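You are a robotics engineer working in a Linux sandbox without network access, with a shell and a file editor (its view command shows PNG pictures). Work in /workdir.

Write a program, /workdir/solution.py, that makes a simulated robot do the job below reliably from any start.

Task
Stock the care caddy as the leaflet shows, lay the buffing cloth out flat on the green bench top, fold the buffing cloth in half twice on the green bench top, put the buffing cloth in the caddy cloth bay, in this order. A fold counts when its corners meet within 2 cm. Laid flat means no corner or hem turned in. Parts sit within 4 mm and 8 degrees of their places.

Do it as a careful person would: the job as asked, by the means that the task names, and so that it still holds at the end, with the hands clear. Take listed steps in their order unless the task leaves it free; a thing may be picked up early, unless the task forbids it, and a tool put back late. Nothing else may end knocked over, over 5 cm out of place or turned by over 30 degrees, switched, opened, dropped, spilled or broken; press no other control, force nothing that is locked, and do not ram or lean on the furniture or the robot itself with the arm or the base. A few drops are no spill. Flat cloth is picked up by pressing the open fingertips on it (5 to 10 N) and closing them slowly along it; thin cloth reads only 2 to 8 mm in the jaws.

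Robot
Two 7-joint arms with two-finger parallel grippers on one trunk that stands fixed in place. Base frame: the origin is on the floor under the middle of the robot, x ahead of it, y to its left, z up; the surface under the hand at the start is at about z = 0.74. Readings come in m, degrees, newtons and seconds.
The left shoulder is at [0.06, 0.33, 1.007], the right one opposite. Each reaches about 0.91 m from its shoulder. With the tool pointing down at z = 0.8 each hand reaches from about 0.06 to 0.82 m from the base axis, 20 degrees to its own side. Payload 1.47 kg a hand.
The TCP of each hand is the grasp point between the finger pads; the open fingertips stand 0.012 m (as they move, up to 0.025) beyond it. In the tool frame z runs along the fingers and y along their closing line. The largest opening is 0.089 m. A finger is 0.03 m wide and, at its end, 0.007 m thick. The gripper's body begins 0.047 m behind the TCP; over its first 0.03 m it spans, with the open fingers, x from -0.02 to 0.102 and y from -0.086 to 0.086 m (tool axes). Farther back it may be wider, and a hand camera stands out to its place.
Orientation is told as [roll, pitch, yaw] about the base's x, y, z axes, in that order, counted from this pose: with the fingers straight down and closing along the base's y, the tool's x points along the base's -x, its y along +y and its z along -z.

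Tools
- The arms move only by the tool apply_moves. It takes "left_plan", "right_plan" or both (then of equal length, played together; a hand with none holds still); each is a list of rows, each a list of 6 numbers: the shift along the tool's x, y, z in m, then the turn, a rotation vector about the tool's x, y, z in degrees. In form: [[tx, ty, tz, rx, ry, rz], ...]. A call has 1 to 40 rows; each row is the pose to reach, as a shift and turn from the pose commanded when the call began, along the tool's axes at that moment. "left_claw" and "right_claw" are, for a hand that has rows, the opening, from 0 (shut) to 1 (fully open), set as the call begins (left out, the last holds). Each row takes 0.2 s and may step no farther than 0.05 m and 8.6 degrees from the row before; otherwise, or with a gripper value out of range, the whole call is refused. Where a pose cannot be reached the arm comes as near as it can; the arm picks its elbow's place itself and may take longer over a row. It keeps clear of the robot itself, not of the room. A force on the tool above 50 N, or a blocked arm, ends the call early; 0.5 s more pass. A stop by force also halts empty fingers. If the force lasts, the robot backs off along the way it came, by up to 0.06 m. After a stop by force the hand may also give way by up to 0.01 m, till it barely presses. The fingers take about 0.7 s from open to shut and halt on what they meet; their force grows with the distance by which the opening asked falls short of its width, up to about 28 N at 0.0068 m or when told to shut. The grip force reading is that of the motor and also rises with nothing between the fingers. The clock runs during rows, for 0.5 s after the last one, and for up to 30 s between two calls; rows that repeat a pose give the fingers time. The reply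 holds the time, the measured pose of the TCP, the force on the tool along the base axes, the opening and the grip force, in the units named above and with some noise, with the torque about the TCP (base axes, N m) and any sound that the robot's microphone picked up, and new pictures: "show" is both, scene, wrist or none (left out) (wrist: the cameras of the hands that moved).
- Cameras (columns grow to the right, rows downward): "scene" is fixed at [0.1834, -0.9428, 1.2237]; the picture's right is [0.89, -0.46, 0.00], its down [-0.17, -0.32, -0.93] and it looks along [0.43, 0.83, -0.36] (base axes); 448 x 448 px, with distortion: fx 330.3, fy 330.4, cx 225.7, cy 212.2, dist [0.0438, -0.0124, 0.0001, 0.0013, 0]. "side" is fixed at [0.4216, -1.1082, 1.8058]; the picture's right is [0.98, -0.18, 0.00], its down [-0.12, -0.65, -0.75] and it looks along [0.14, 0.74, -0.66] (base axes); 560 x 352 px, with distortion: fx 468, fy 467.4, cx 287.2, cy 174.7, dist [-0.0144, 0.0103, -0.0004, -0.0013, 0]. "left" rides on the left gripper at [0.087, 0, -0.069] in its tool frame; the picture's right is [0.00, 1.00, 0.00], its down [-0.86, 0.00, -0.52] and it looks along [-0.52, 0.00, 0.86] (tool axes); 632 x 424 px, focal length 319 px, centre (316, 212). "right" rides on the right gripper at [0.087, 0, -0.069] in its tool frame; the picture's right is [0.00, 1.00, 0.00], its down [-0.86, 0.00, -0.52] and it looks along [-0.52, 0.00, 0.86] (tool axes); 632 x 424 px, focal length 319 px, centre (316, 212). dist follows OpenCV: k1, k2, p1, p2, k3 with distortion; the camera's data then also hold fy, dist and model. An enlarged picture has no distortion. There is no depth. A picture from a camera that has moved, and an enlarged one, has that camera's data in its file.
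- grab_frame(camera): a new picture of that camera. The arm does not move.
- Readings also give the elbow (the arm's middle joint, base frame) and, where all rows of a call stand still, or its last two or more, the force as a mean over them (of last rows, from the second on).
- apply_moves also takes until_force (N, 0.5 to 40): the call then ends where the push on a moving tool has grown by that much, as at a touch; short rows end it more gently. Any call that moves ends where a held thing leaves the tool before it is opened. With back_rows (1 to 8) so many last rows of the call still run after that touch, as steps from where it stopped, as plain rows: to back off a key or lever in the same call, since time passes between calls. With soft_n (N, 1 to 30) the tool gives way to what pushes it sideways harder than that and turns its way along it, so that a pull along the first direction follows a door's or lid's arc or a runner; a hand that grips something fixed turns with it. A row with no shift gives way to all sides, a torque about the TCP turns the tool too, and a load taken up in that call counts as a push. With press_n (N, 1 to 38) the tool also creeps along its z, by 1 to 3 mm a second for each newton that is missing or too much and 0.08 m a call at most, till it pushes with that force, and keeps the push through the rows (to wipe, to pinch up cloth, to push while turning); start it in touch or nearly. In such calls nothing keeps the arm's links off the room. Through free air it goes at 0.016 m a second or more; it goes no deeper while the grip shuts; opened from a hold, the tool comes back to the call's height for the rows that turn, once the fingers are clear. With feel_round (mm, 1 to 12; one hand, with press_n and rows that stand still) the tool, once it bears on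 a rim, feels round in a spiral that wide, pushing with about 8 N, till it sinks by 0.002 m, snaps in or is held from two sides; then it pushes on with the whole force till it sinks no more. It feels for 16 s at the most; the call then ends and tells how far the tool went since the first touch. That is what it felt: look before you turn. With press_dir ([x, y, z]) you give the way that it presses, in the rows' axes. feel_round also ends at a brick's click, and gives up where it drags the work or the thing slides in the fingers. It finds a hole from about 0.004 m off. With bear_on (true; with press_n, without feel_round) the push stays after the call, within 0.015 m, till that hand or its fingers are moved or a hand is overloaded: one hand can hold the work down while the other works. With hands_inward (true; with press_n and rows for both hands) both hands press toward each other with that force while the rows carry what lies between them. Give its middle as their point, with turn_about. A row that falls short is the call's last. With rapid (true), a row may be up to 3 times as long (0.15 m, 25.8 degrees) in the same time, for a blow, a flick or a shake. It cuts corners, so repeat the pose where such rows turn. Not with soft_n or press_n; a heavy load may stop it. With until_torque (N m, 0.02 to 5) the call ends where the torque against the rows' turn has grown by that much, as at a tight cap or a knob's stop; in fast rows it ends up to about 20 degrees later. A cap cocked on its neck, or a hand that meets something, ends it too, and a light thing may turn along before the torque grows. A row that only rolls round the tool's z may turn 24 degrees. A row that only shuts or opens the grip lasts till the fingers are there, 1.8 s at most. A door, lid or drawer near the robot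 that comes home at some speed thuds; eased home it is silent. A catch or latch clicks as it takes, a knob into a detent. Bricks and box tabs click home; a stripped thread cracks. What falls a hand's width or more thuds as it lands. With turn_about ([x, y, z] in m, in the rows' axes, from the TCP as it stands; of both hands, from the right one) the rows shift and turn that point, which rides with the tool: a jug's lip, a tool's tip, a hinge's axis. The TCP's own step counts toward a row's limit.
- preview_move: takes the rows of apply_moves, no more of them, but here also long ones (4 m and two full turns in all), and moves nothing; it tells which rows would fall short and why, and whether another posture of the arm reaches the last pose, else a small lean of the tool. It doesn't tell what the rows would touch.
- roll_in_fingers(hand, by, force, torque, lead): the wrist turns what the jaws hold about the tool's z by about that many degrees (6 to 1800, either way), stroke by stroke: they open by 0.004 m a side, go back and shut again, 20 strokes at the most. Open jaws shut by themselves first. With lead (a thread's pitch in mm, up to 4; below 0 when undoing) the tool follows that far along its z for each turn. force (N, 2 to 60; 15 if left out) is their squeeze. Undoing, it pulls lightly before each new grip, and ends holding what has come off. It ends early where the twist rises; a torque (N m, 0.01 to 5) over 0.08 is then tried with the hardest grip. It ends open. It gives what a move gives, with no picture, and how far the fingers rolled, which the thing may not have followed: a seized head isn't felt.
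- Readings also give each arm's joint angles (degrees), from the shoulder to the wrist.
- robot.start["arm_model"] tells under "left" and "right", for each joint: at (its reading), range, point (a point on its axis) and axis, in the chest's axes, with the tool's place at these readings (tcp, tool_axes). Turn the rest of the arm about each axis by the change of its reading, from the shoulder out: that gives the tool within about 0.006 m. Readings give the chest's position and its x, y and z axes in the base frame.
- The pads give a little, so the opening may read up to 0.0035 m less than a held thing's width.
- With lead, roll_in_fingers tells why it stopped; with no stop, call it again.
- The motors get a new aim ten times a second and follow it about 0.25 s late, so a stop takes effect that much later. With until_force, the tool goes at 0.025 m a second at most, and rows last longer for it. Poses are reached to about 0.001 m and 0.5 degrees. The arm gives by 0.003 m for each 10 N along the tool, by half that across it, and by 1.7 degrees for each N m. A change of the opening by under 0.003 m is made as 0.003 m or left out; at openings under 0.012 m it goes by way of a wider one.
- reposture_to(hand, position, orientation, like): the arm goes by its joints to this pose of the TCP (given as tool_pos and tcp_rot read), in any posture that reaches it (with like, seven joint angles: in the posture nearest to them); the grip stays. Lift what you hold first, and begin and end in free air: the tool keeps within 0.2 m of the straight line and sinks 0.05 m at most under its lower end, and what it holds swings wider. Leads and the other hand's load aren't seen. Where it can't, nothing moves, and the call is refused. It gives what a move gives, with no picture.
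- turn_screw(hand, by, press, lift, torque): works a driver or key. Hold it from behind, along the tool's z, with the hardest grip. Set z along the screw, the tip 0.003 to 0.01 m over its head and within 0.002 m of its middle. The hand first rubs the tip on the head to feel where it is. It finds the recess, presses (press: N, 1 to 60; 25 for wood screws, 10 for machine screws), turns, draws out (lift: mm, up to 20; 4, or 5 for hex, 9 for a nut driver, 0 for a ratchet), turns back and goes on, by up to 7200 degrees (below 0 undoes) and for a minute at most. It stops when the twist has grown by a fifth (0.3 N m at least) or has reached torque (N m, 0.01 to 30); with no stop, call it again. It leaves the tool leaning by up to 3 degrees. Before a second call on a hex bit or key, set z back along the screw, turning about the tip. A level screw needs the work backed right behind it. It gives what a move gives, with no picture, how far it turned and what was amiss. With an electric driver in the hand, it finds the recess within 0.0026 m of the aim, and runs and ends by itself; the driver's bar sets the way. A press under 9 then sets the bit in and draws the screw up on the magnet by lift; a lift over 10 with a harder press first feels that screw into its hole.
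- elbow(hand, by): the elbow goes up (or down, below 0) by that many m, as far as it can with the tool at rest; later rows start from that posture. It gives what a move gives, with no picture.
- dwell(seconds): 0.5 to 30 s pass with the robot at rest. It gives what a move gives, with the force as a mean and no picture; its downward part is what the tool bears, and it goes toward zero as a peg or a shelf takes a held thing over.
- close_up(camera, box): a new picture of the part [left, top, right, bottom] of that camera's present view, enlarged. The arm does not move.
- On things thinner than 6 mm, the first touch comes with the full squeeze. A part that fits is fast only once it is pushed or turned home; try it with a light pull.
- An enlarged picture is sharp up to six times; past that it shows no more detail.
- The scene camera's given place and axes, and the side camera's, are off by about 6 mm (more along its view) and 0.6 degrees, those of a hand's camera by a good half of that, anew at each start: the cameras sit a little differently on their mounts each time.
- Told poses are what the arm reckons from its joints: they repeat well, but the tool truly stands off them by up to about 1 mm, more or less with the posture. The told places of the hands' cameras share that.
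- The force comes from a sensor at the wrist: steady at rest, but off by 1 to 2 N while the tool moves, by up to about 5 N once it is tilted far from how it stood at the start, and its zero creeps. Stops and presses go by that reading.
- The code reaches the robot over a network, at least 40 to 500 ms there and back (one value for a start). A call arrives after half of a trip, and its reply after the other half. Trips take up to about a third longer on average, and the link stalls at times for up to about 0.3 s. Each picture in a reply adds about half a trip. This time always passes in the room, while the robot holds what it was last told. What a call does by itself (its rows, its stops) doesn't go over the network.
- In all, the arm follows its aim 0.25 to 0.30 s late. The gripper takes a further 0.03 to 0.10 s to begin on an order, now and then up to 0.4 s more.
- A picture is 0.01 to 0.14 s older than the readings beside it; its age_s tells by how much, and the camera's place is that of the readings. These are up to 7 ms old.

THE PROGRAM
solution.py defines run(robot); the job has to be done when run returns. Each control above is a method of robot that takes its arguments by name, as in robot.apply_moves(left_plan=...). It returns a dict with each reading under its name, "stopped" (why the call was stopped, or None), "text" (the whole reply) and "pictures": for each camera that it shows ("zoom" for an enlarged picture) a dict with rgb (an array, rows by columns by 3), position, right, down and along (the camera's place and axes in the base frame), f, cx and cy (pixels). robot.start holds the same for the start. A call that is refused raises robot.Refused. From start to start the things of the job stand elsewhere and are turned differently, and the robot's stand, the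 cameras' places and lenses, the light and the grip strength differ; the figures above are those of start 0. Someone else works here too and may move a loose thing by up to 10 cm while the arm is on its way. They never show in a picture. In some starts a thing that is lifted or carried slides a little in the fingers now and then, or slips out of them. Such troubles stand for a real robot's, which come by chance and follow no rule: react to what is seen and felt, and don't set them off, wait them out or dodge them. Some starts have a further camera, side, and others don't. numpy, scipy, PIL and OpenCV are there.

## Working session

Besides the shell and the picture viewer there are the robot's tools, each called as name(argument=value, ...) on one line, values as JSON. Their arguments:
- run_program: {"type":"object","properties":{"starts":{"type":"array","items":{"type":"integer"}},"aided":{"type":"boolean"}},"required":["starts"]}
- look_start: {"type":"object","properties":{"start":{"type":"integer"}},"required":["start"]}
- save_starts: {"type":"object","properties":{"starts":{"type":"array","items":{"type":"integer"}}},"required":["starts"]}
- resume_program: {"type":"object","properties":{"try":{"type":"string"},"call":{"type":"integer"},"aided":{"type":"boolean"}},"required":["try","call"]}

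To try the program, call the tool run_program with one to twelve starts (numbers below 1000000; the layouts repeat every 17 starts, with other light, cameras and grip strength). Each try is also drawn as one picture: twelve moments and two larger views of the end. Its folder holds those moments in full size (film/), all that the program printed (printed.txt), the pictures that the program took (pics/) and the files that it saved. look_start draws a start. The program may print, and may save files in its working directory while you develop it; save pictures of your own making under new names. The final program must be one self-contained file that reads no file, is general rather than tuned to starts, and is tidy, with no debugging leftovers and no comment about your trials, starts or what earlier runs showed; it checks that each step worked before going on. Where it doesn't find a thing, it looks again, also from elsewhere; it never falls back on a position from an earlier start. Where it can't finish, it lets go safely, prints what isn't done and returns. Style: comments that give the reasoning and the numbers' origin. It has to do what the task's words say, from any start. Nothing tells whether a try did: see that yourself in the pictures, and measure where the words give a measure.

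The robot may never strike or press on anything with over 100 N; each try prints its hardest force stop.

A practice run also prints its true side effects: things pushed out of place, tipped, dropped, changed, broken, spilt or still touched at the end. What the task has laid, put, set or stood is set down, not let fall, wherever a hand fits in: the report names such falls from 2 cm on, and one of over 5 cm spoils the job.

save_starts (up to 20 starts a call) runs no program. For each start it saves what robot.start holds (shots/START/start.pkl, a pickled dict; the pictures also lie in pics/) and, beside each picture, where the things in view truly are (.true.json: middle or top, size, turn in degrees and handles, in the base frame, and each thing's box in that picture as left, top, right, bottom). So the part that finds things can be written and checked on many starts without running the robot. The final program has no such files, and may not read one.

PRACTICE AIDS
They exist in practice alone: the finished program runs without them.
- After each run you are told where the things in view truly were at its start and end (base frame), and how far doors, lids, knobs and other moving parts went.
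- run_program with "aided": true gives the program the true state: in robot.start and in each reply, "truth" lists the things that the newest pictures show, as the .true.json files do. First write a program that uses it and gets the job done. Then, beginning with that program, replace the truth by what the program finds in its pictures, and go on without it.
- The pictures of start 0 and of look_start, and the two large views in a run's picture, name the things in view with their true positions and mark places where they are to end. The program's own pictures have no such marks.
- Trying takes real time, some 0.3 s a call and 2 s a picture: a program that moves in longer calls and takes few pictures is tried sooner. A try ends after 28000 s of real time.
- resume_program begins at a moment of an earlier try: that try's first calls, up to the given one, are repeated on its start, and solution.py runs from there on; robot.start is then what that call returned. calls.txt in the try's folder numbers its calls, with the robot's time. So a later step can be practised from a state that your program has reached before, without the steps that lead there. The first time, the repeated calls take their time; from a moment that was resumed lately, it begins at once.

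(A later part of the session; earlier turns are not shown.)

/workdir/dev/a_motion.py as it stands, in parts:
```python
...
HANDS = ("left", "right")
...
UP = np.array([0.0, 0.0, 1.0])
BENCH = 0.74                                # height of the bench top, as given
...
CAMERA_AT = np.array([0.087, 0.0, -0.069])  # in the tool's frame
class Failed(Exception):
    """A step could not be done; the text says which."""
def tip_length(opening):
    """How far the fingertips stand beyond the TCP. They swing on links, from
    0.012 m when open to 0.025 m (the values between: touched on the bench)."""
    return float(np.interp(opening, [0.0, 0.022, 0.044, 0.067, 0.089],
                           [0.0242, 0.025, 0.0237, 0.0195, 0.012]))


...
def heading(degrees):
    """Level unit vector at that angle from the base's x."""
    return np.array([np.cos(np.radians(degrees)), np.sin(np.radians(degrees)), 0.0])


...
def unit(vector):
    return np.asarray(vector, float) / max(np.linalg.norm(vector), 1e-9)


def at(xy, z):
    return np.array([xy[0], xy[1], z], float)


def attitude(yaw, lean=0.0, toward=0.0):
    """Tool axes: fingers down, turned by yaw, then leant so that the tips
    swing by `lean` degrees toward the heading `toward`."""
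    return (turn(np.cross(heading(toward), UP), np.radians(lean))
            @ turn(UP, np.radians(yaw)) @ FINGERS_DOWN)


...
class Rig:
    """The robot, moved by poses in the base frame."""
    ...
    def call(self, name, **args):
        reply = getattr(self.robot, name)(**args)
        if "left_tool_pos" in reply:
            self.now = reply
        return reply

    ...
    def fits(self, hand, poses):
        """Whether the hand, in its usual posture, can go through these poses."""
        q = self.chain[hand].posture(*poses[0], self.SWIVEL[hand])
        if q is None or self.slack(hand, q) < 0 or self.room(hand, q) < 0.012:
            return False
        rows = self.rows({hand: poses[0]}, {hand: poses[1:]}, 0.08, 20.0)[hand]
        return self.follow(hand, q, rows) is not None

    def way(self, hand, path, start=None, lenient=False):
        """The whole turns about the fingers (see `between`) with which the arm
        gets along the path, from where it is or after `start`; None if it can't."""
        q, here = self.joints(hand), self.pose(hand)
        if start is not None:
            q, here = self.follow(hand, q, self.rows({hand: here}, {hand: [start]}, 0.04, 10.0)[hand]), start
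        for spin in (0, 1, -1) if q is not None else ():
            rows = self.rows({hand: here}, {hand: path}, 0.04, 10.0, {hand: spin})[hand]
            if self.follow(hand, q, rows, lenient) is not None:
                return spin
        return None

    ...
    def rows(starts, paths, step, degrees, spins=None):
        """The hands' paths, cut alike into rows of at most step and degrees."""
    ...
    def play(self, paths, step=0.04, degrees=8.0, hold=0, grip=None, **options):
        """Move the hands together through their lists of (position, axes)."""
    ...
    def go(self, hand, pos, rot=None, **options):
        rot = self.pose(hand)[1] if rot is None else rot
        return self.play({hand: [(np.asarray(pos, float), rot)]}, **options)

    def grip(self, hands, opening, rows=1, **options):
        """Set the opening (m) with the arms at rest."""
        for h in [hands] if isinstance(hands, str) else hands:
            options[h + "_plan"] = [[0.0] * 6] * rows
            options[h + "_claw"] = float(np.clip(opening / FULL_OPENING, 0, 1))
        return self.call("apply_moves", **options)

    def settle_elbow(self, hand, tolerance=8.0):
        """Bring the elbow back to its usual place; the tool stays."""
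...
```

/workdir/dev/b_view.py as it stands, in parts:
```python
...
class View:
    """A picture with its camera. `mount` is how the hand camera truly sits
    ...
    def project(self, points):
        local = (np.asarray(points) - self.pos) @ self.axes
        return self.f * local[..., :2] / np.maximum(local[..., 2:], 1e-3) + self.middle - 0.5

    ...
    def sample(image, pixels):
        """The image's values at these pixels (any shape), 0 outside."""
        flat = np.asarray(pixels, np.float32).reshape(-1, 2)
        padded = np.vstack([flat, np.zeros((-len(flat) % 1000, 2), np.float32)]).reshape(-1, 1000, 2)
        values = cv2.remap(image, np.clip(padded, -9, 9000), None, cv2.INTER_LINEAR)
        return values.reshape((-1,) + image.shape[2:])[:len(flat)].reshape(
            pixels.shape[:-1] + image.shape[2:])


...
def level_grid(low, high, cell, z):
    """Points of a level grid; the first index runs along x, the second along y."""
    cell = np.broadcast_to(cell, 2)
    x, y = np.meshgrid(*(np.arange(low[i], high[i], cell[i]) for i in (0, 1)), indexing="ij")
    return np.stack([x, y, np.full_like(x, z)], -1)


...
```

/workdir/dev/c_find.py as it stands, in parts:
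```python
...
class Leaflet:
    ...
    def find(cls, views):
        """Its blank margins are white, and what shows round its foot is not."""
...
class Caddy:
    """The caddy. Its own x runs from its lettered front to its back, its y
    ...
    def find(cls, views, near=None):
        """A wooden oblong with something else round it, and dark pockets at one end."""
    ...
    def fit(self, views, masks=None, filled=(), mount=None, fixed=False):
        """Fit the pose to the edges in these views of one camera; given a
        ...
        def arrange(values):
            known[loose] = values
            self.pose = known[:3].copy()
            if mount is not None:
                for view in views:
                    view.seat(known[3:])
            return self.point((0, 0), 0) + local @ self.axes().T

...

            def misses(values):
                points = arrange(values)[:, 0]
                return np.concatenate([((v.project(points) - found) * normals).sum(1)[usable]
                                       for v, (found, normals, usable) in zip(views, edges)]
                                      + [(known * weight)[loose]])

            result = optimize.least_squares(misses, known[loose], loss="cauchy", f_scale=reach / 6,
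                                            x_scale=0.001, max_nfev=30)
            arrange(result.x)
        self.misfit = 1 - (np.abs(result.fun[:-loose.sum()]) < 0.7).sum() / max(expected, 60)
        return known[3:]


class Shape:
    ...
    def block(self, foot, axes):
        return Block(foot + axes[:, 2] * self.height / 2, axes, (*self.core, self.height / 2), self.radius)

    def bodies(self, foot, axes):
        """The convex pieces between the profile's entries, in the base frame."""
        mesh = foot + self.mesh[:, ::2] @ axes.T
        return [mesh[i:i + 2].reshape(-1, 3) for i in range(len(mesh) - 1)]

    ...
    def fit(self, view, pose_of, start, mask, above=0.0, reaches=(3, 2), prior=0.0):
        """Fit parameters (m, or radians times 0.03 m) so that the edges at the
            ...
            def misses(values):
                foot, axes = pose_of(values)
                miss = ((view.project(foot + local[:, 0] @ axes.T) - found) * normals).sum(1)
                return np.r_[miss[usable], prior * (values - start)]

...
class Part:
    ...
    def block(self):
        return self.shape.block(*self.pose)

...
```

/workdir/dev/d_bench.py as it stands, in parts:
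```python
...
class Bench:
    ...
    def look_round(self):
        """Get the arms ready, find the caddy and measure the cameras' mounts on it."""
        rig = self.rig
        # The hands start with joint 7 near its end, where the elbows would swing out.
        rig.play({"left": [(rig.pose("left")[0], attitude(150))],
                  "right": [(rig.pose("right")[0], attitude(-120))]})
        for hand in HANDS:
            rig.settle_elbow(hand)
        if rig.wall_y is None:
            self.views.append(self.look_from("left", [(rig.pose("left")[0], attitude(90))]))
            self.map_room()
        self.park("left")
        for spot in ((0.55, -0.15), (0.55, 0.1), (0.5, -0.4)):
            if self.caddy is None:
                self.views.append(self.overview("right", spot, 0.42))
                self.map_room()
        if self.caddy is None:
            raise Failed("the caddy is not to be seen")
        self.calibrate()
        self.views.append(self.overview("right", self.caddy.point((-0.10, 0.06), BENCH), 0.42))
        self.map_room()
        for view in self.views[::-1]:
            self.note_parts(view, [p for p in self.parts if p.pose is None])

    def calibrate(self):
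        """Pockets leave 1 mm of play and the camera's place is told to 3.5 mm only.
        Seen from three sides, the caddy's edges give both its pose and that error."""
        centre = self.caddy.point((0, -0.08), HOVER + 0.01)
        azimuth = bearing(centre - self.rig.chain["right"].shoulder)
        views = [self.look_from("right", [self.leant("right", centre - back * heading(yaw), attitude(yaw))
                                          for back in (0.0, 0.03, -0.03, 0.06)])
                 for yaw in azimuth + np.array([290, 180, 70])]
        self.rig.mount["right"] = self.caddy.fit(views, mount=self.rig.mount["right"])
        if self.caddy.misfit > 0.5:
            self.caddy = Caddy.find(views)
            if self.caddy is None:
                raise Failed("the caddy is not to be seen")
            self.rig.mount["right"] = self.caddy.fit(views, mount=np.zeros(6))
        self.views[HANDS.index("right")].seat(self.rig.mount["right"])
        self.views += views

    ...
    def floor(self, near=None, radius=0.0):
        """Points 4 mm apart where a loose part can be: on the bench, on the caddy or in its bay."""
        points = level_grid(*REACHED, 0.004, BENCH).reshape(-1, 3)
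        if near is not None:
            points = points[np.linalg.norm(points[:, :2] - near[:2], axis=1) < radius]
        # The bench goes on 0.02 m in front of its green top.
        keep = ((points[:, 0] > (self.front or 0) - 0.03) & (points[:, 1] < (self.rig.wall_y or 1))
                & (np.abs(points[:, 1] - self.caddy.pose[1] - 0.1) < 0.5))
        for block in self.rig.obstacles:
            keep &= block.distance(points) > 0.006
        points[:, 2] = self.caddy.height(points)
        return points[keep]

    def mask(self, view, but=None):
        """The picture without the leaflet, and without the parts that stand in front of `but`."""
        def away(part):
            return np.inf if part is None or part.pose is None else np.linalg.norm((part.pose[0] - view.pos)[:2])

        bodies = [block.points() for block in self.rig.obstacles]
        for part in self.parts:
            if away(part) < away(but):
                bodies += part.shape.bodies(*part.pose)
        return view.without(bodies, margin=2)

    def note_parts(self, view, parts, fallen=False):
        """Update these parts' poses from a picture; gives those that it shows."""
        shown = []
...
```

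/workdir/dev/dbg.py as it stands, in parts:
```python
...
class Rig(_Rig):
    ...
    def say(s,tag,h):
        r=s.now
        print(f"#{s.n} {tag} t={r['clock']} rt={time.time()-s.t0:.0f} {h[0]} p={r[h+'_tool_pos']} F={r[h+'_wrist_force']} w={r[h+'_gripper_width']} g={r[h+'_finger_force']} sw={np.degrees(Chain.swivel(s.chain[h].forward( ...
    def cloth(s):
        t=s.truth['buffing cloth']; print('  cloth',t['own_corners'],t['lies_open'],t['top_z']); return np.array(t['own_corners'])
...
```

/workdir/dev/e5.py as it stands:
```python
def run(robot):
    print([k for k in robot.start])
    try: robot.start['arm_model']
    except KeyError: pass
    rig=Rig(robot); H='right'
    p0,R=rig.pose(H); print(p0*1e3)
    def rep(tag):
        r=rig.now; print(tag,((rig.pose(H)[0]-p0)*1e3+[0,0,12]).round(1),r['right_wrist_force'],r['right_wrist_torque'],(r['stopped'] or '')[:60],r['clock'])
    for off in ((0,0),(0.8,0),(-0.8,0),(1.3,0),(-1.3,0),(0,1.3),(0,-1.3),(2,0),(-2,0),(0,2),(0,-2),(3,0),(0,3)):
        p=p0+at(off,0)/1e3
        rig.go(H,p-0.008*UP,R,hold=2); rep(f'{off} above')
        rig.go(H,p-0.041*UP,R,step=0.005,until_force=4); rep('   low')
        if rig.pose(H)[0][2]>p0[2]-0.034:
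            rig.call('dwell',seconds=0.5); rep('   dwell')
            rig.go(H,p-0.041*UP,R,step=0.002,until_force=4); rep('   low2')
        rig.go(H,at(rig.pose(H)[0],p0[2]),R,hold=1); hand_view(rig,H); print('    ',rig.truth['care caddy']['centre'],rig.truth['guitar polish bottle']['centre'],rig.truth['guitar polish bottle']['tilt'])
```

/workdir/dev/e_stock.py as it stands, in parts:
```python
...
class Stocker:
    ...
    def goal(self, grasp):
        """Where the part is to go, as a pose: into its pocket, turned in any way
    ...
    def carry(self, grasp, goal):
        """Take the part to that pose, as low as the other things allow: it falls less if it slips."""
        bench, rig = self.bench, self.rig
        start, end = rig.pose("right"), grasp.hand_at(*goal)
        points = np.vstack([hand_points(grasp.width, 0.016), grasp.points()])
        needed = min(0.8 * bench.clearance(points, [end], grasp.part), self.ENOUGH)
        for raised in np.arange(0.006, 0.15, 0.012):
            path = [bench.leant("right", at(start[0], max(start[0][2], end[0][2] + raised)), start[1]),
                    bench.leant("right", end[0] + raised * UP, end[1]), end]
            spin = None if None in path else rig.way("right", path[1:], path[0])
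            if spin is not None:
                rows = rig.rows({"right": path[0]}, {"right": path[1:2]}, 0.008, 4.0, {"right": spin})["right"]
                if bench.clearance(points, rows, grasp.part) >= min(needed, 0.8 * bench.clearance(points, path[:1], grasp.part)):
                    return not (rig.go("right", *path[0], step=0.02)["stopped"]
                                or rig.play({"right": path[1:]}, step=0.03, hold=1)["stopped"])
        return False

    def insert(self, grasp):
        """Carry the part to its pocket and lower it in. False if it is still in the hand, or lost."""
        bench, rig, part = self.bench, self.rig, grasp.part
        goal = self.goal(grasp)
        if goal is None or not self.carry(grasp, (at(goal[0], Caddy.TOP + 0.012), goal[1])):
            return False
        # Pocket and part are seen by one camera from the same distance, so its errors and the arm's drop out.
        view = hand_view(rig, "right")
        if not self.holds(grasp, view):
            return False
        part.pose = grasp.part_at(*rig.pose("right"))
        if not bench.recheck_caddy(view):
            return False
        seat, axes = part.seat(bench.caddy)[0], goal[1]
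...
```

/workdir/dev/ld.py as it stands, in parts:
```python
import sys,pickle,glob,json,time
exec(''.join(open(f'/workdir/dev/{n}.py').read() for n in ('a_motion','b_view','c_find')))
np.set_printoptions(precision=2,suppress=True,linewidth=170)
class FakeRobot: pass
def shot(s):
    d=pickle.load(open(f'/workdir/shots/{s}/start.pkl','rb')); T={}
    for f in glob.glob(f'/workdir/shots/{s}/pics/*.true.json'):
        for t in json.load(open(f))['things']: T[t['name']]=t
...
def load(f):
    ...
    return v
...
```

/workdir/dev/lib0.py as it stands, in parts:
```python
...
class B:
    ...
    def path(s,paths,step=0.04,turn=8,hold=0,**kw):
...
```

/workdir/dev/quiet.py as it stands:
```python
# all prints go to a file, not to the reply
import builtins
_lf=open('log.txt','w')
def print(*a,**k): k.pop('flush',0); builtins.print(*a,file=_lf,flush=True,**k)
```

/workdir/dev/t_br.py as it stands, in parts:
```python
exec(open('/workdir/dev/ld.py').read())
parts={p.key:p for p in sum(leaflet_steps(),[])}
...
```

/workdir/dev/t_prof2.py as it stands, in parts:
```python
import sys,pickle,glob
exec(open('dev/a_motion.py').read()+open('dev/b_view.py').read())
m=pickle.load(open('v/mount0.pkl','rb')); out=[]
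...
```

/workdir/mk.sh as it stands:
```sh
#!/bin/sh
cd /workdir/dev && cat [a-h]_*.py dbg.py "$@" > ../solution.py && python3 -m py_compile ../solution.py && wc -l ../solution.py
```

View /workdir/v/a.png

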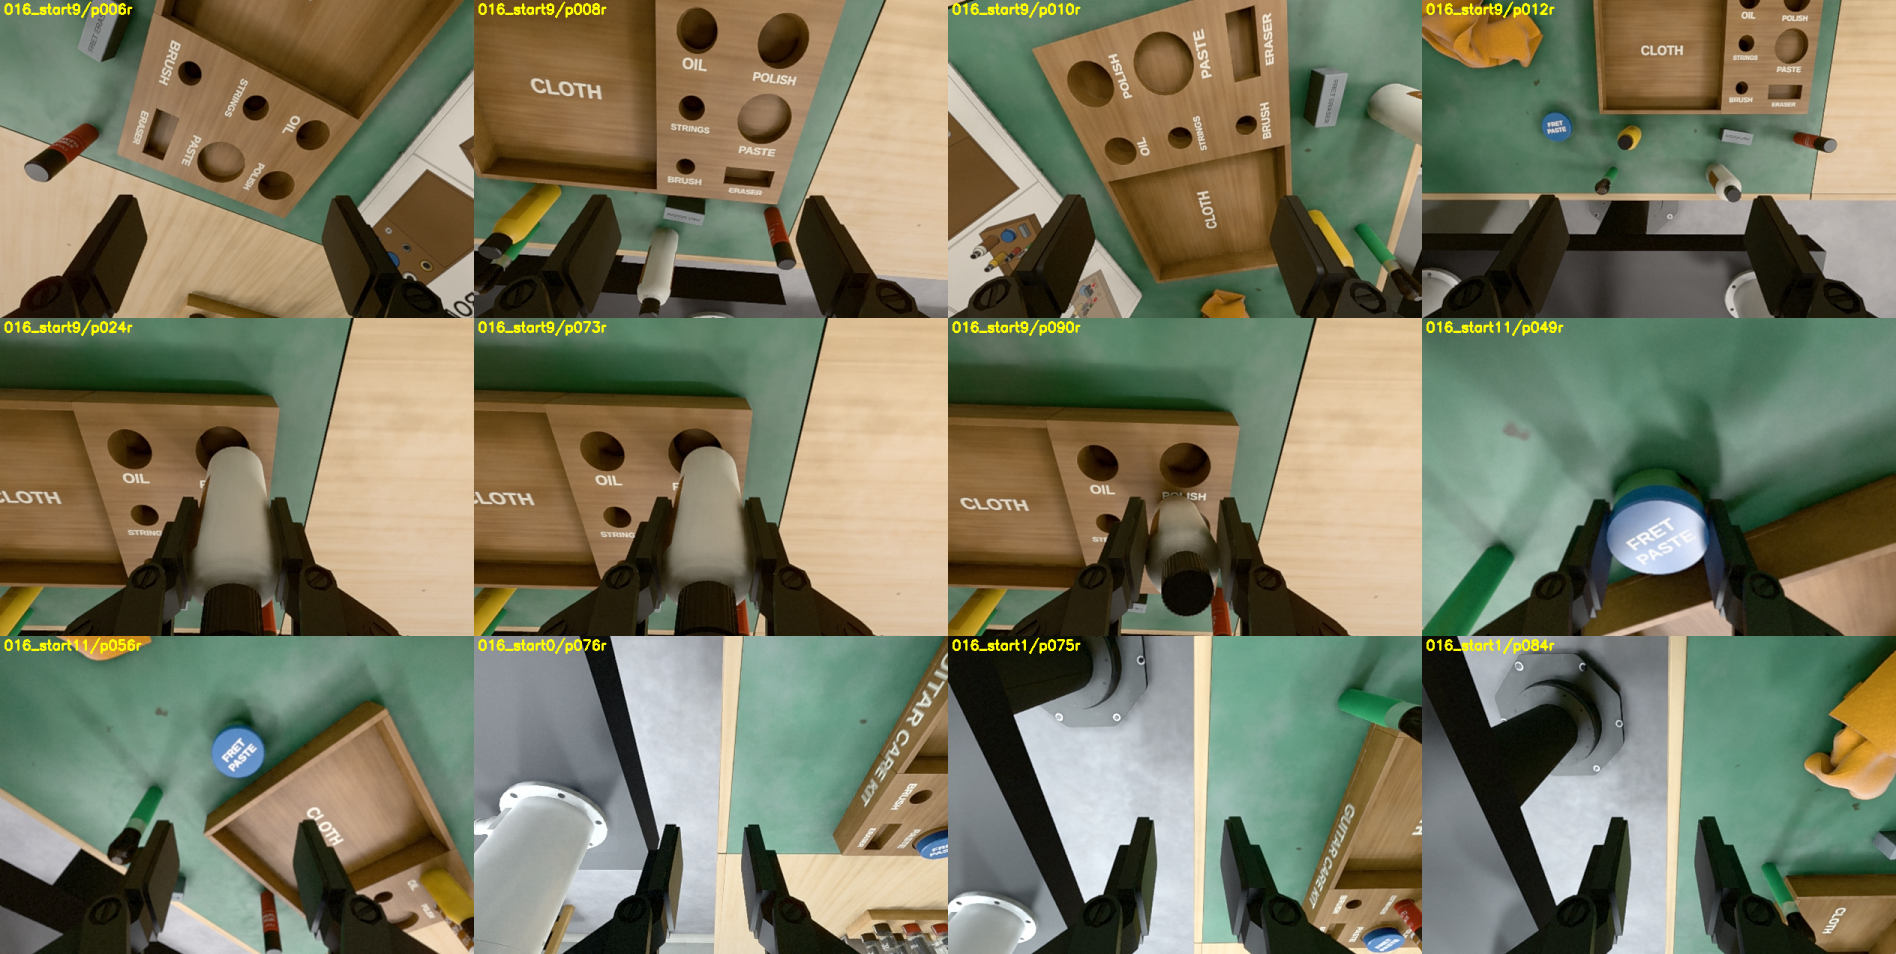

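```bash
cd /workdir; python3 - <<'E'
s=open('dev/c_find.py').read()
old=s[s.index('            def misses(values):\n                points = arrange(values)[:, 0]'):s.index('        return known[3:]')]
new='''            def misses(values):
                points = arrange(values)[:, 0]
                return np.concatenate([((v.project(points) - found) * normals).sum(1)[usable]
                                       for v, (found, normals, usable) in zip(views, edges)])

            def costs(values):
                # Edges that are far off are others' (Cauchy's measure); the mount's bounds always hold.
                miss, scale = misses(values), reach / 6
                return np.r_[np.sign(miss) * scale * np.sqrt(np.log1p((miss / scale) ** 2)), (known * weight)[loose]]

            miss = misses(optimize.least_squares(costs, known[loose], x_scale=0.001, max_nfev=30).x)
        self.misfit = 1 - (np.abs(miss) < 0.7).sum() / max(expected, 60)
'''
s=s.replace(old,new)
open('dev/c_find.py','w').write(s)

s=open('dev/d_bench.py').read()
old=s[s.index('        self.rig.mount["right"] = self.caddy.fit(views, mount=self.rig.mount["right"])'):s.index('        self.views[HANDS.index("right")].seat')]
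new='''        self.caddy = Caddy.find(views, self.caddy.pose[:2])
        if self.caddy is None:
            raise Failed("the caddy is not to be seen")
        self.caddy.fit(views)
        self.rig.mount["right"] = self.caddy.fit(views, mount=np.zeros(6))
'''
s=s.replace(old,new)
s=s.replace('''        for view in self.views[::-1]:
            self.note_parts(view, [p for p in self.parts if p.pose is None])
''','''        for part in self.parts:
            best = 0.0
            for view in self.views[::-1]:
                pose, value = part.find(view, self.mask(view, part), self.floor()) if best < 0.6 else (None, 0)
                if pose is not None and value > best:
                    part.pose, best = pose, value
''')
s=s.replace('''        bodies = [block.points() for block in self.rig.obstacles]
        for part in self.parts:
''','''        bodies = [block.points() for block in self.rig.obstacles]
        if but is not None and but.shape.main == "grey" and self.front is not None:
            # The room's floor, seen past the bench's front, is grey too.
            bodies.append(level_grid((self.front - 0.62, -1), (self.front, 1), 0.04, BENCH).reshape(-1, 3))
        for part in self.parts:
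''')
s=s.replace("keep = ((points[:, 0] > (self.front or 0) - 0.03)","keep = ((points[:, 0] > (self.front or 0) - 0.015)")
open('dev/d_bench.py','w').write(s)

s=open('dev/b_view.py').read()
s=s.replace("np.zeros((-len(flat) % 1000, 2), np.float32)","np.zeros((1000 - len(flat) % 1000, 2), np.float32)")
open('dev/b_view.py','w').write(s)
s=open('dev/e_stock.py').read()
s=s.replace('spin = None if None in path else rig.way("right", path[1:], path[0])','spin = None if None in path else rig.way("right", path[1:], path[0], lenient=True)\n            print("     carry",round(raised,3),[p is None for p in path],spin) if spin is None else 0')
s=s.replace("at(goal[0], Caddy.TOP + 0.012), goal[1])):\n","at(goal[0], Caddy.TOP + 0.016), goal[1])):\n            print('     no carry',goal is None)\n")
open('dev/e_stock.py','w').write(s)
s=open('dev/a_motion.py').read()
s=s.replace("self.rows({hand: here}, {hand: [start]}, 0.04, 10.0)[hand]), start","self.rows({hand: here}, {hand: [start]}, 0.04, 10.0)[hand], lenient), start")
open('dev/a_motion.py','w').write(s)
E
cat > dev/t_cal.py <<'E'
exec(open('/workdir/dev/ld.py').read())
for r in sorted(glob.glob('/workdir/runs/01[46]_start*')):
    fs=[f for f in sorted(glob.glob(r+'/p0[01]*r.pkl'))]; V=[load(f) for f in fs]; V=[v for v in V if v.d['who']=='look_from' and not v.d['mount'].any()][-3:]
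    t=V[0].d['truth']['care caddy']['centre']; t0=time.time()
    c=Caddy.find(V,np.array(t[:2])+0.02); a=c.pose.copy(); c.fit(V); m0=c.misfit; m=c.fit(V,mount=np.zeros(6))
    print(r[-11:],((a-[*t[:2],0])*[1e3,1e3,57.3]).round(1),((c.pose-[*t[:2],0])*[1e3,1e3,57.3]).round(1),round(m0,2),round(c.misfit,2),(m*[1e3,1e3,1e3,57,57,57]).round(1),round(time.time()-t0,1))
E
python3 dev/t_cal.py
```

```text
/014_start0 [-1.5 -2.  -0.4] [-0.  -1.3 -0.1] 0.55 0.06 [-0.1 -1.6 -0.8 -0.1 -0.2 -0.1] 0.4
/014_start1 [ 0.5 -2.  -0.7] [-0.4 -0.5  0. ] 0.82 0.08 [-1.9  3.7  9.5  0.1  0.2  0.2] 0.4
/014_start2 [-2.   1.   0.7] [-0.2  0.9 -0.1] 0.76 0.07 [-1.8 -3.  -3.8 -0.1 -0.3 -0.1] 0.3
/014_start3 [  1.5  -0.5 359. ] [  0.7   0.2 359.9] 0.64 0.03 [-2.2 -0.6 -3.6 -0.   0.3  0.2] 0.3
/014_start5 [ 1.5  0.5 -0.4] [ 0.2 -0.3  0. ] 0.84 0.11 [-0.7  1.2 -0.9 -0.3 -0.4 -0.2] 0.4
/014_start6 [0.5 1.  0. ] [ 1.8 -0.2 -0.2] 0.8 0.06 [3.3 0.3 1.  0.  0.2 0.1] 0.4
/014_start7 [ -1.5   0.  360.5] [ -0.3   0.4 360.1] 0.83 0.11 [ 1.9  0.7  2.9 -0.1  0.1  0. ] 0.3
/014_start8 [ -2.    2.  360.5] [ -1.4   0.3 359.9] 0.88 0.05 [-1.1  1.9 -3.7 -0.4 -0.1  0. ] 0.3
/016_start0 [-1.5 -2.  -0.4] [ 0.1 -1.4 -0.1] 0.56 0.06 [-0.1 -1.5 -0.8 -0.1 -0.2 -0.1] 0.4
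/016_start1 [ 0.5 -2.  -0.7] [-0.3 -0.4 -0. ] 0.82 0.07 [-2.   3.9  9.5  0.2  0.2  0.2] 0.4
016_start10 [ 1.5  1.  -1.4] [-0.1  1.5  0.2] 0.83 0.06 [-0.8 -2.4  2.7 -0.1  0.  -0. ] 0.4
016_start11 [  0.5   0.  359.8] [ -0.5   0.  360.1] 0.83 0.12 [ 0.6  2.5  2.6 -0.3  0.   0. ] 0.3
016_start13 [-1.   1.5  0. ] [ 0.3  1.2 -0.5] 0.73 0.06 [-0.2 -1.1 -0.8  0.1 -0.4 -0.2] 0.3
/016_start3 [  1.5  -0.5 359. ] [  0.8   0.3 359.9] 0.66 0.05 [-1.9 -0.9 -3.7 -0.   0.3  0.2] 0.3
/016_start5 [ 1.5 -1.  -0.4] [ 0.2 -0.3 -0. ] 0.83 0.1 [-0.6  1.3 -0.9 -0.3 -0.4 -0.2] 0.3
/016_start9 [  1.5  -0.5 359.8] [ -0.1  -0.5 360.1] 0.84 0.07 [ 1.8  3.5 -2.   0.  -0.4 -0.2] 0.3
```

```bash
cd /workdir; cat > dev/t_lay.py <<'E'
exec(open('/workdir/dev/ld.py').read())
for s in range(17):
    g,V,T=shot(s); c=T['care caddy']['centre']; l=T.get('care kit leaflet'); cl=T['buffing cloth']
    print(s,c[:2],'front %.3f wall %.3f'%(c[0]-0.254,c[1]+0.679),'leaf',l and (l['centre'][:2],l['yaw']+90),'cloth',cl['centre'][:2],cl['top_z'])
g,V,T=shot(0)
for lean in (0,10,20,30,40,50):
    best=0
    for r in np.arange(0.6,0.95,0.01):
        p=at(g.chain['right'].shoulder+r*heading(50),0.765)
        if g.fits('right',[(p,attitude(230,lean,50))]): best=r
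    b2=0
    for r in np.arange(0.6,0.95,0.01):
        p=at(g.chain['right'].shoulder+r*heading(50),1.03)
        if g.fits('right',[(p,attitude(230,lean,50))]): b2=r
    print(lean,best,b2)
E
python3 dev/t_lay.py
```

```text
0 [0.532, -0.202] front 0.278 wall 0.477 leaf None cloth [0.529, 0.203] 0.801
1 [0.632, -0.202] front 0.378 wall 0.477 leaf None cloth [0.573, 0.195] 0.793
2 [0.582, -0.202] front 0.328 wall 0.477 leaf None cloth [0.515, 0.221] 0.792
3 [0.532, -0.202] front 0.278 wall 0.477 leaf None cloth [0.555, 0.188] 0.814
4 [0.532, -0.202] front 0.278 wall 0.477 leaf None cloth [0.571, 0.201] 0.797
5 [0.532, -0.152] front 0.278 wall 0.527 leaf ([0.835, -0.106], 0.0) cloth [0.484, 0.199] 0.792
6 [0.632, -0.202] front 0.378 wall 0.477 leaf None cloth [0.646, 0.211] 0.821
7 [0.532, -0.102] front 0.278 wall 0.577 leaf ([0.841, -0.05], 1.0) cloth [0.458, 0.246] 0.812
8 [0.582, -0.152] front 0.328 wall 0.527 leaf ([0.813, -0.124], -4.0) cloth [0.532, 0.272] 0.81
9 [0.532, -0.202] front 0.278 wall 0.477 leaf ([0.805, -0.159], 6.0) cloth [0.554, 0.154] 0.815
10 [0.682, -0.202] front 0.428 wall 0.477 leaf None cloth [0.668, 0.249] 0.811
11 [0.632, -0.102] front 0.378 wall 0.577 leaf None cloth [0.629, 0.312] 0.79
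12 [0.532, -0.002] front 0.278 wall 0.677 leaf ([0.813, 0.095], 20.0) cloth [0.554, 0.369] 0.807
13 [0.632, -0.102] front 0.378 wall 0.577 leaf None cloth [0.603, 0.281] 0.805
14 [0.682, -0.202] front 0.428 wall 0.477 leaf None cloth [0.665, 0.206] 0.794
15 [0.482, -0.152] front 0.228 wall 0.527 leaf ([0.746, 0.042], 5.0) cloth [0.472, 0.24] 0.818
16 [0.682, -0.202] front 0.428 wall 0.477 leaf None cloth [0.684, 0.25] 0.791
0 0.7200000000000001 0.66
10 0.7600000000000001 0.7100000000000001
20 0.8000000000000002 0.7600000000000001
30 0.8300000000000002 0.8000000000000002
40 0.8500000000000002 0.8400000000000002
50 0.8700000000000002 0.8700000000000002
```

View /workdir/runs/016_start10/film.png

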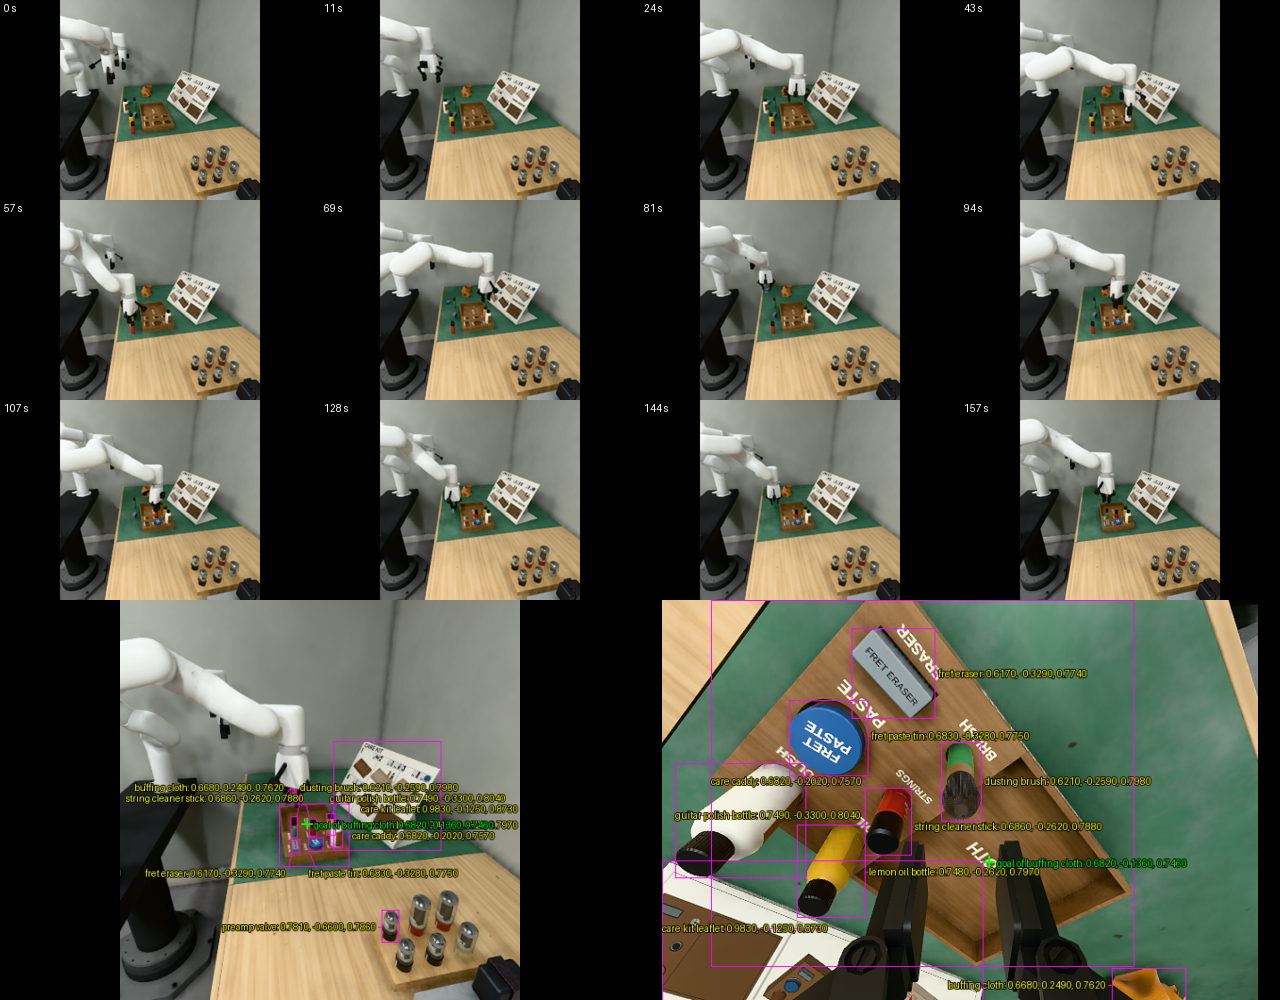

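```bash
cd /workdir; ls runs; ls runs/00[6-9]*/*.p* runs/010*/*.p* 2>/dev/null | tr '\n' ' ' | cut -c1-2500; cat dev/show.py
```

```text
002_start2
003_start2
004_start0
005_start12
006_start14
007_start14
008_start14
009_start0
010_start0
011_start0
011_start14
012_start0
012_start14
012_start4
012_start8
013_start0
013_start4
014_start0
014_start1
014_start2
014_start3
014_start5
014_start6
014_start7
014_start8
015_start0
016_start0
016_start1
016_start10
016_start11
016_start13
016_start3
016_start5
016_start9
runs/006_start14/a0.pkl runs/006_start14/a0z.pkl runs/006_start14/a1.pkl runs/006_start14/a2.pkl runs/006_start14/film.png runs/006_start14/solution.py runs/007_start14/a3.pkl runs/007_start14/a4.pkl runs/007_start14/a5.pkl runs/007_start14/film.png runs/007_start14/solution.py runs/008_start14/a3.pkl runs/008_start14/a5.pkl runs/008_start14/a6.pkl runs/008_start14/a7.pkl runs/008_start14/a7z.pkl runs/008_start14/film.png runs/008_start14/solution.py runs/009_start0/film.png runs/009_start0/guitar_polish_bottle0.pkl runs/009_start0/guitar_polish_bottle0z.pkl runs/009_start0/guitar_polish_bottle1.pkl runs/009_start0/guitar_polish_bottle1z.pkl runs/009_start0/solution.py runs/010_start0/dusting_brush0.pkl runs/010_start0/dusting_brush0z.pkl runs/010_start0/film.png runs/010_start0/fret_eraser0.pkl runs/010_start0/fret_eraser0z.pkl runs/010_start0/g0.pkl runs/010_start0/g1.pkl runs/010_start0/g2.pkl runs/010_start0/guitar_polish_bottle0.pkl runs/010_start0/guitar_polish_bottle0z.pkl runs/010_start0/lemon_oil_bottle0.pkl runs/010_start0/lemon_oil_bottle0z.pkl runs/010_start0/solution.py runs/010_start0/string_cleaner_stick0.pkl runs/010_start0/string_cleaner_stick0z.pkl 
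import sys,cv2,pickle,numpy as np,glob,os
run=sorted(glob.glob(f'runs/{sys.argv[1]}*'))[-1]; names=sys.argv[2:]
cols=3
if names and names[0].isdigit() and len(names[0])==1: cols=int(names[0]); names=names[1:]
fs=[]
for n in names or ['*']: fs+=sorted(glob.glob(f'{run}/{n}.pkl'))
ims=[]
for f in fs:
    d=pickle.load(open(f,'rb'))
    if not isinstance(d,dict) or 'pic' not in d: continue
    im=d['pic']['rgb'][:,:,::-1]; k=min(500/im.shape[1],336/im.shape[0]); im=cv2.resize(im,None,fx=k,fy=k,interpolation=cv2.INTER_AREA)
    c=np.zeros((336,500,3),np.uint8); c[:im.shape[0],:im.shape[1]]=im[:336,:500]
    cv2.putText(c,os.path.basename(f)[:-4],(5,18),0,0.6,(0,0,255),2); ims.append(c)
while len(ims)%cols: ims.append(ims[0]*0)
cv2.imwrite('v/a.png',np.vstack([np.hstack(ims[k:k+cols]) for k in range(0,len(ims),cols)]))
```

```bash
cd /workdir; python3 - <<'E'
import pickle,cv2,numpy as np
ims=[cv2.resize(pickle.load(open(f'runs/{n}.pkl','rb'))['pic']['rgb'][:,:,::-1],(800,536)) for n in ('006_start14/a0z','008_start14/a5','008_start14/a6','008_start14/a7z')]
print(pickle.load(open('runs/008_start14/a7z.pkl','rb'))['pic']['rgb'].shape)
cv2.imwrite('v/a.png',np.vstack([np.hstack(ims[:2]),np.hstack(ims[2:])]))
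E
```

```text
(424, 632, 3)
```

View /workdir/v/a.png

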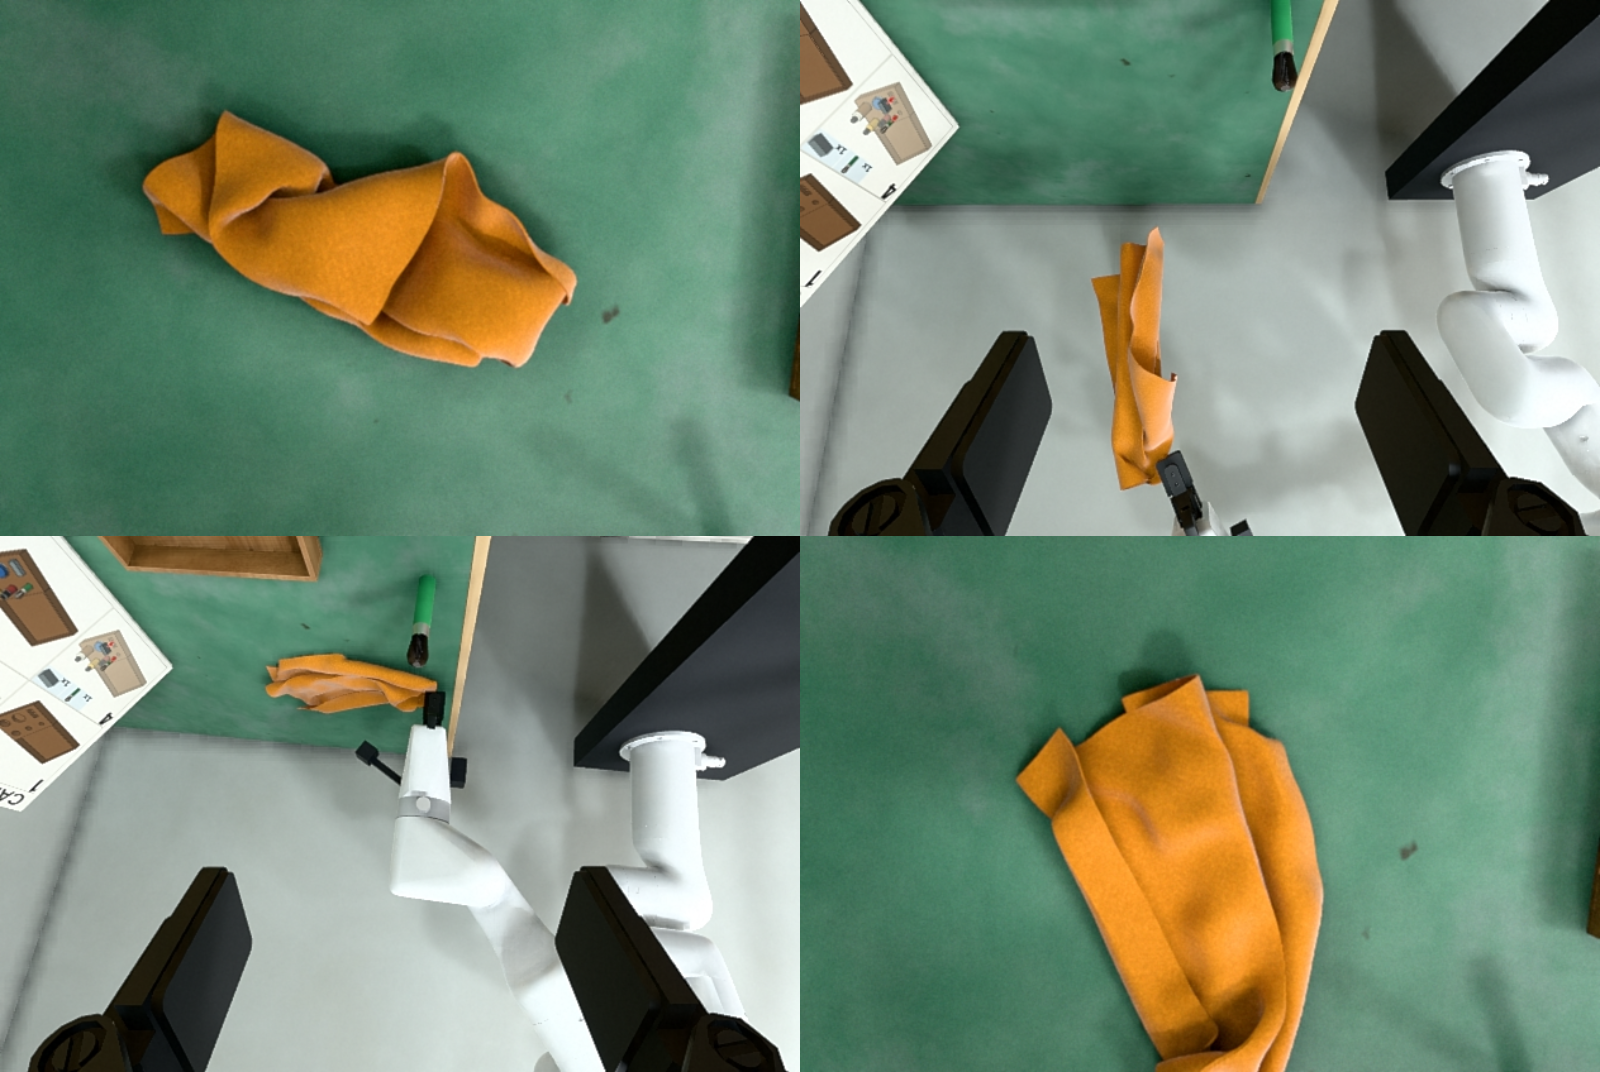

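```bash
cd /workdir; cat > dev/x0.py <<'E'
# experiment helpers
np.set_printoptions(precision=3,suppress=True,linewidth=170)
def pic(g,cam,name,box=None):
    r=g.call('close_up',camera=cam,box=box) if box else g.call('grab_frame',camera=cam)
    p=r['pictures']['zoom' if box else cam]; g.k=getattr(g,'k',0)+1
    pickle.dump(dict(pic=p,truth=dict(g.truth)),open(f'x{g.k:02d}_{name}.pkl','wb')); return p
def side(g,name,c=(0.45,0.15,0.85),r=70):
    if not hasattr(g,'sidev'): g.sidev=View(g.call('grab_frame',camera='side')['pictures']['side'])
    u=g.sidev.project(np.array(c)); pic(g,'side',name,[int(u[0]-r*1.5),int(max(u[1]-r,0)),int(u[0]+r*1.5),int(max(u[1]-r,0)+2*r)]); print(name,end=''); return g.cloth()
def pinch(g,h,xy,R,w=0.03,f=6,z=0.1):
    tip=tip_length(w); o=-R[:,2]*tip+UP*0.015*abs(R[2,0])
    g.go(h,at(xy,BENCH+z)+o,R,grip=w)
    g.go(h,at(xy,BENCH+0.012)+o,R)
    g.go(h,at(xy,BENCH-0.006)+o,R,until_force=3,step=0.004); g.say('touch',h)
    g.grip(h,w,rows=4,press_n=f); g.say('press',h)
    g.grip(h,0,rows=5,press_n=f); g.say('shut',h)
def tp(xy,z,R):  # pose with the fingertips there
    return at(xy,z)-R[:,2]*0.0245,R
def top(g,name,xy,hgt=0.38):
    for yaw in (200,230,170):
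      for back in (0,0.05,0.1,0.15,0.2):
        d=unit(at(xy,0)-[0.06,-0.33,0]); R=attitude(yaw+20,20+back*120,yaw-160); eye=at(xy,BENCH+hgt)-back*d; P=(eye-R@CAMERA_AT,R)
        if g.fits('right',[P]):
            g.go('right',at(g.pose('right')[0],max(0.93,g.pose('right')[0][2]))); g.go('right',*P,hold=1,grip=0.089); v=View(pic(g,'right',name)); u=v.project(at(xy,BENCH))
            pic(g,'right',name+'z',[int(u[0]-180),int(max(u[1]-120,0)),int(u[0]+180),int(max(u[1]-120,0)+240)]); print(name,end=''); return g.cloth()
E
cat > dev/x1.py <<'E'
def run(robot):
    g=Rig(robot); g.wall_y=0.47; F,LE=0.278,-0.036
    g.go('right',[0.38,-0.2,1.0],attitude(200)); g.settle_elbow('right')
    c=top(g,'heap',(0.5,0.2))
    g.go('right',[0.38,-0.2,1.0],attitude(200))
    R=attitude(180)
    pinch(g,'left',(0.53,0.2),R,0.04)
    g.go('left',*tp((0.53,0.2),1.08,R)); side(g,'hang')
    g.go('left',*tp((F+0.06,LE+0.08),1.08,R)); 
    low=0.74+0.26
    g.play({'left':[tp((F+0.06,LE+0.08),low+0.02,R),tp((F+0.22,LE+0.24),0.80,R),tp((F+0.27,LE+0.29),0.75,R)]},step=0.03); side(g,'laid')
    g.grip('left',0.04); g.go('left',[0.45,0.34,1.0])
    top(g,'fan',(F+0.15,LE+0.17))
E
./mk.sh quiet.py x0.py x1.py
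```

```text
1654 ../solution.py
```

resume_program(try="016_start0", call=115, aided=true)

```text
start 0: the program crashed; ended at 224 s after 7 calls; force stops 0; side effects: none; picture: runs/017_start0/film.png
truly, at the start (base frame, m): guitar polish bottle middle [0.393, -0.368, 0.796], turned -91.0 degrees; lemon oil bottle middle [0.301, -0.284, 0.789], turned 161.0 degrees; fret paste tin middle [0.343, -0.108, 0.753], turned 46.0 degrees; string cleaner stick middle [0.376, -0.269, 0.78], turned 45.0 degrees; fret eraser middle [0.445, 0.059, 0.754], turned -123.0 degrees; dusting brush middle [0.466, -0.008, 0.79], turned -83.0 degrees; buffing cloth middle [0.529, 0.203, 0.759], its own corners [[0.486, 0.209, 0.741], [0.553, 0.142, 0.741], [0.571, 0.149, 0.801], [0.549, 0.329, 0.742]], 25% lying open; green bench top top [0.678, 0.035, 0.74], turned 90.0 degrees; caddy cloth bay top [0.532, -0.136, 0.746], turned 90.0 degrees; care caddy middle [0.532, -0.202, 0.757], turned -90.0 degrees
truly, at the end (base frame, m): guitar polish bottle middle [0.599, -0.329, 0.804], turned -91.0 degrees; lemon oil bottle middle [0.597, -0.262, 0.797], turned -161.0 degrees; fret paste tin middle [0.533, -0.33, 0.775], turned 36.0 degrees; string cleaner stick middle [0.537, -0.261, 0.788], turned 44.0 degrees; fret eraser middle [0.466, -0.328, 0.774], turned -90.0 degrees; dusting brush middle [0.472, -0.26, 0.798], turned -83.0 degrees; buffing cloth middle [0.529, 0.203, 0.759], its own corners [[0.486, 0.209, 0.741], [0.553, 0.142, 0.741], [0.571, 0.149, 0.801], [0.549, 0.329, 0.742]], 25% lying open; green bench top top [0.678, 0.035, 0.74], turned 90.0 degrees; caddy cloth bay top [0.532, -0.136, 0.746], turned 90.0 degrees; care caddy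 middle [0.532, -0.202, 0.757], turned -90.0 degrees
Traceback (most recent call last):
  File "solution.py", line 1648, in run
    pinch(g,'left',(0.53,0.2),R,0.04)
    ~~~~~^^^^^^^^^^^^^^^^^^^^^^^^^^^^
  File "solution.py", line 1628, in pinch
    g.go(h,at(xy,BENCH+z)+o,R,grip=w)
    ~~~~^^^^^^^^^^^^^^^^^^^^^^^^^^^^^
  File "solution.py", line 339, in go
    return self.play({hand: [(np.asarray(pos, float), rot)]}, **options)
           ~~~~~~~~~^^^^^^^^^^^^^^^^^^^^^^^^^^^^^^^^^^^^^^^^^^^^^^^^^^^^
  File "solution.py", line 1595, in play
    try: return super().play(paths,**k)
                ~~~~~~~~~~~~^^^^^^^^^^^
  File "solution.py", line 319, in play
    raise Failed(f"the {h} arm has no clear way to {np.round(paths[h][-1][0], 3)}")
<run_path>.Failed: the left arm has no clear way to [0.53  0.2   0.864]
```

```bash
cd /workdir; cat runs/017*/log.txt; python3 dev/show.py 017 3 'x*'
```

```text
heap  cloth [[0.486, 0.209, 0.741], [0.553, 0.142, 0.741], [0.571, 0.149, 0.801], [0.549, 0.329, 0.742]] 0.25 0.801
   WHY left [506. 221. 883.] [-63. -10.  73. 131.  13.  52.   2.] (np.float64(0.77), np.float64(0.001))
```

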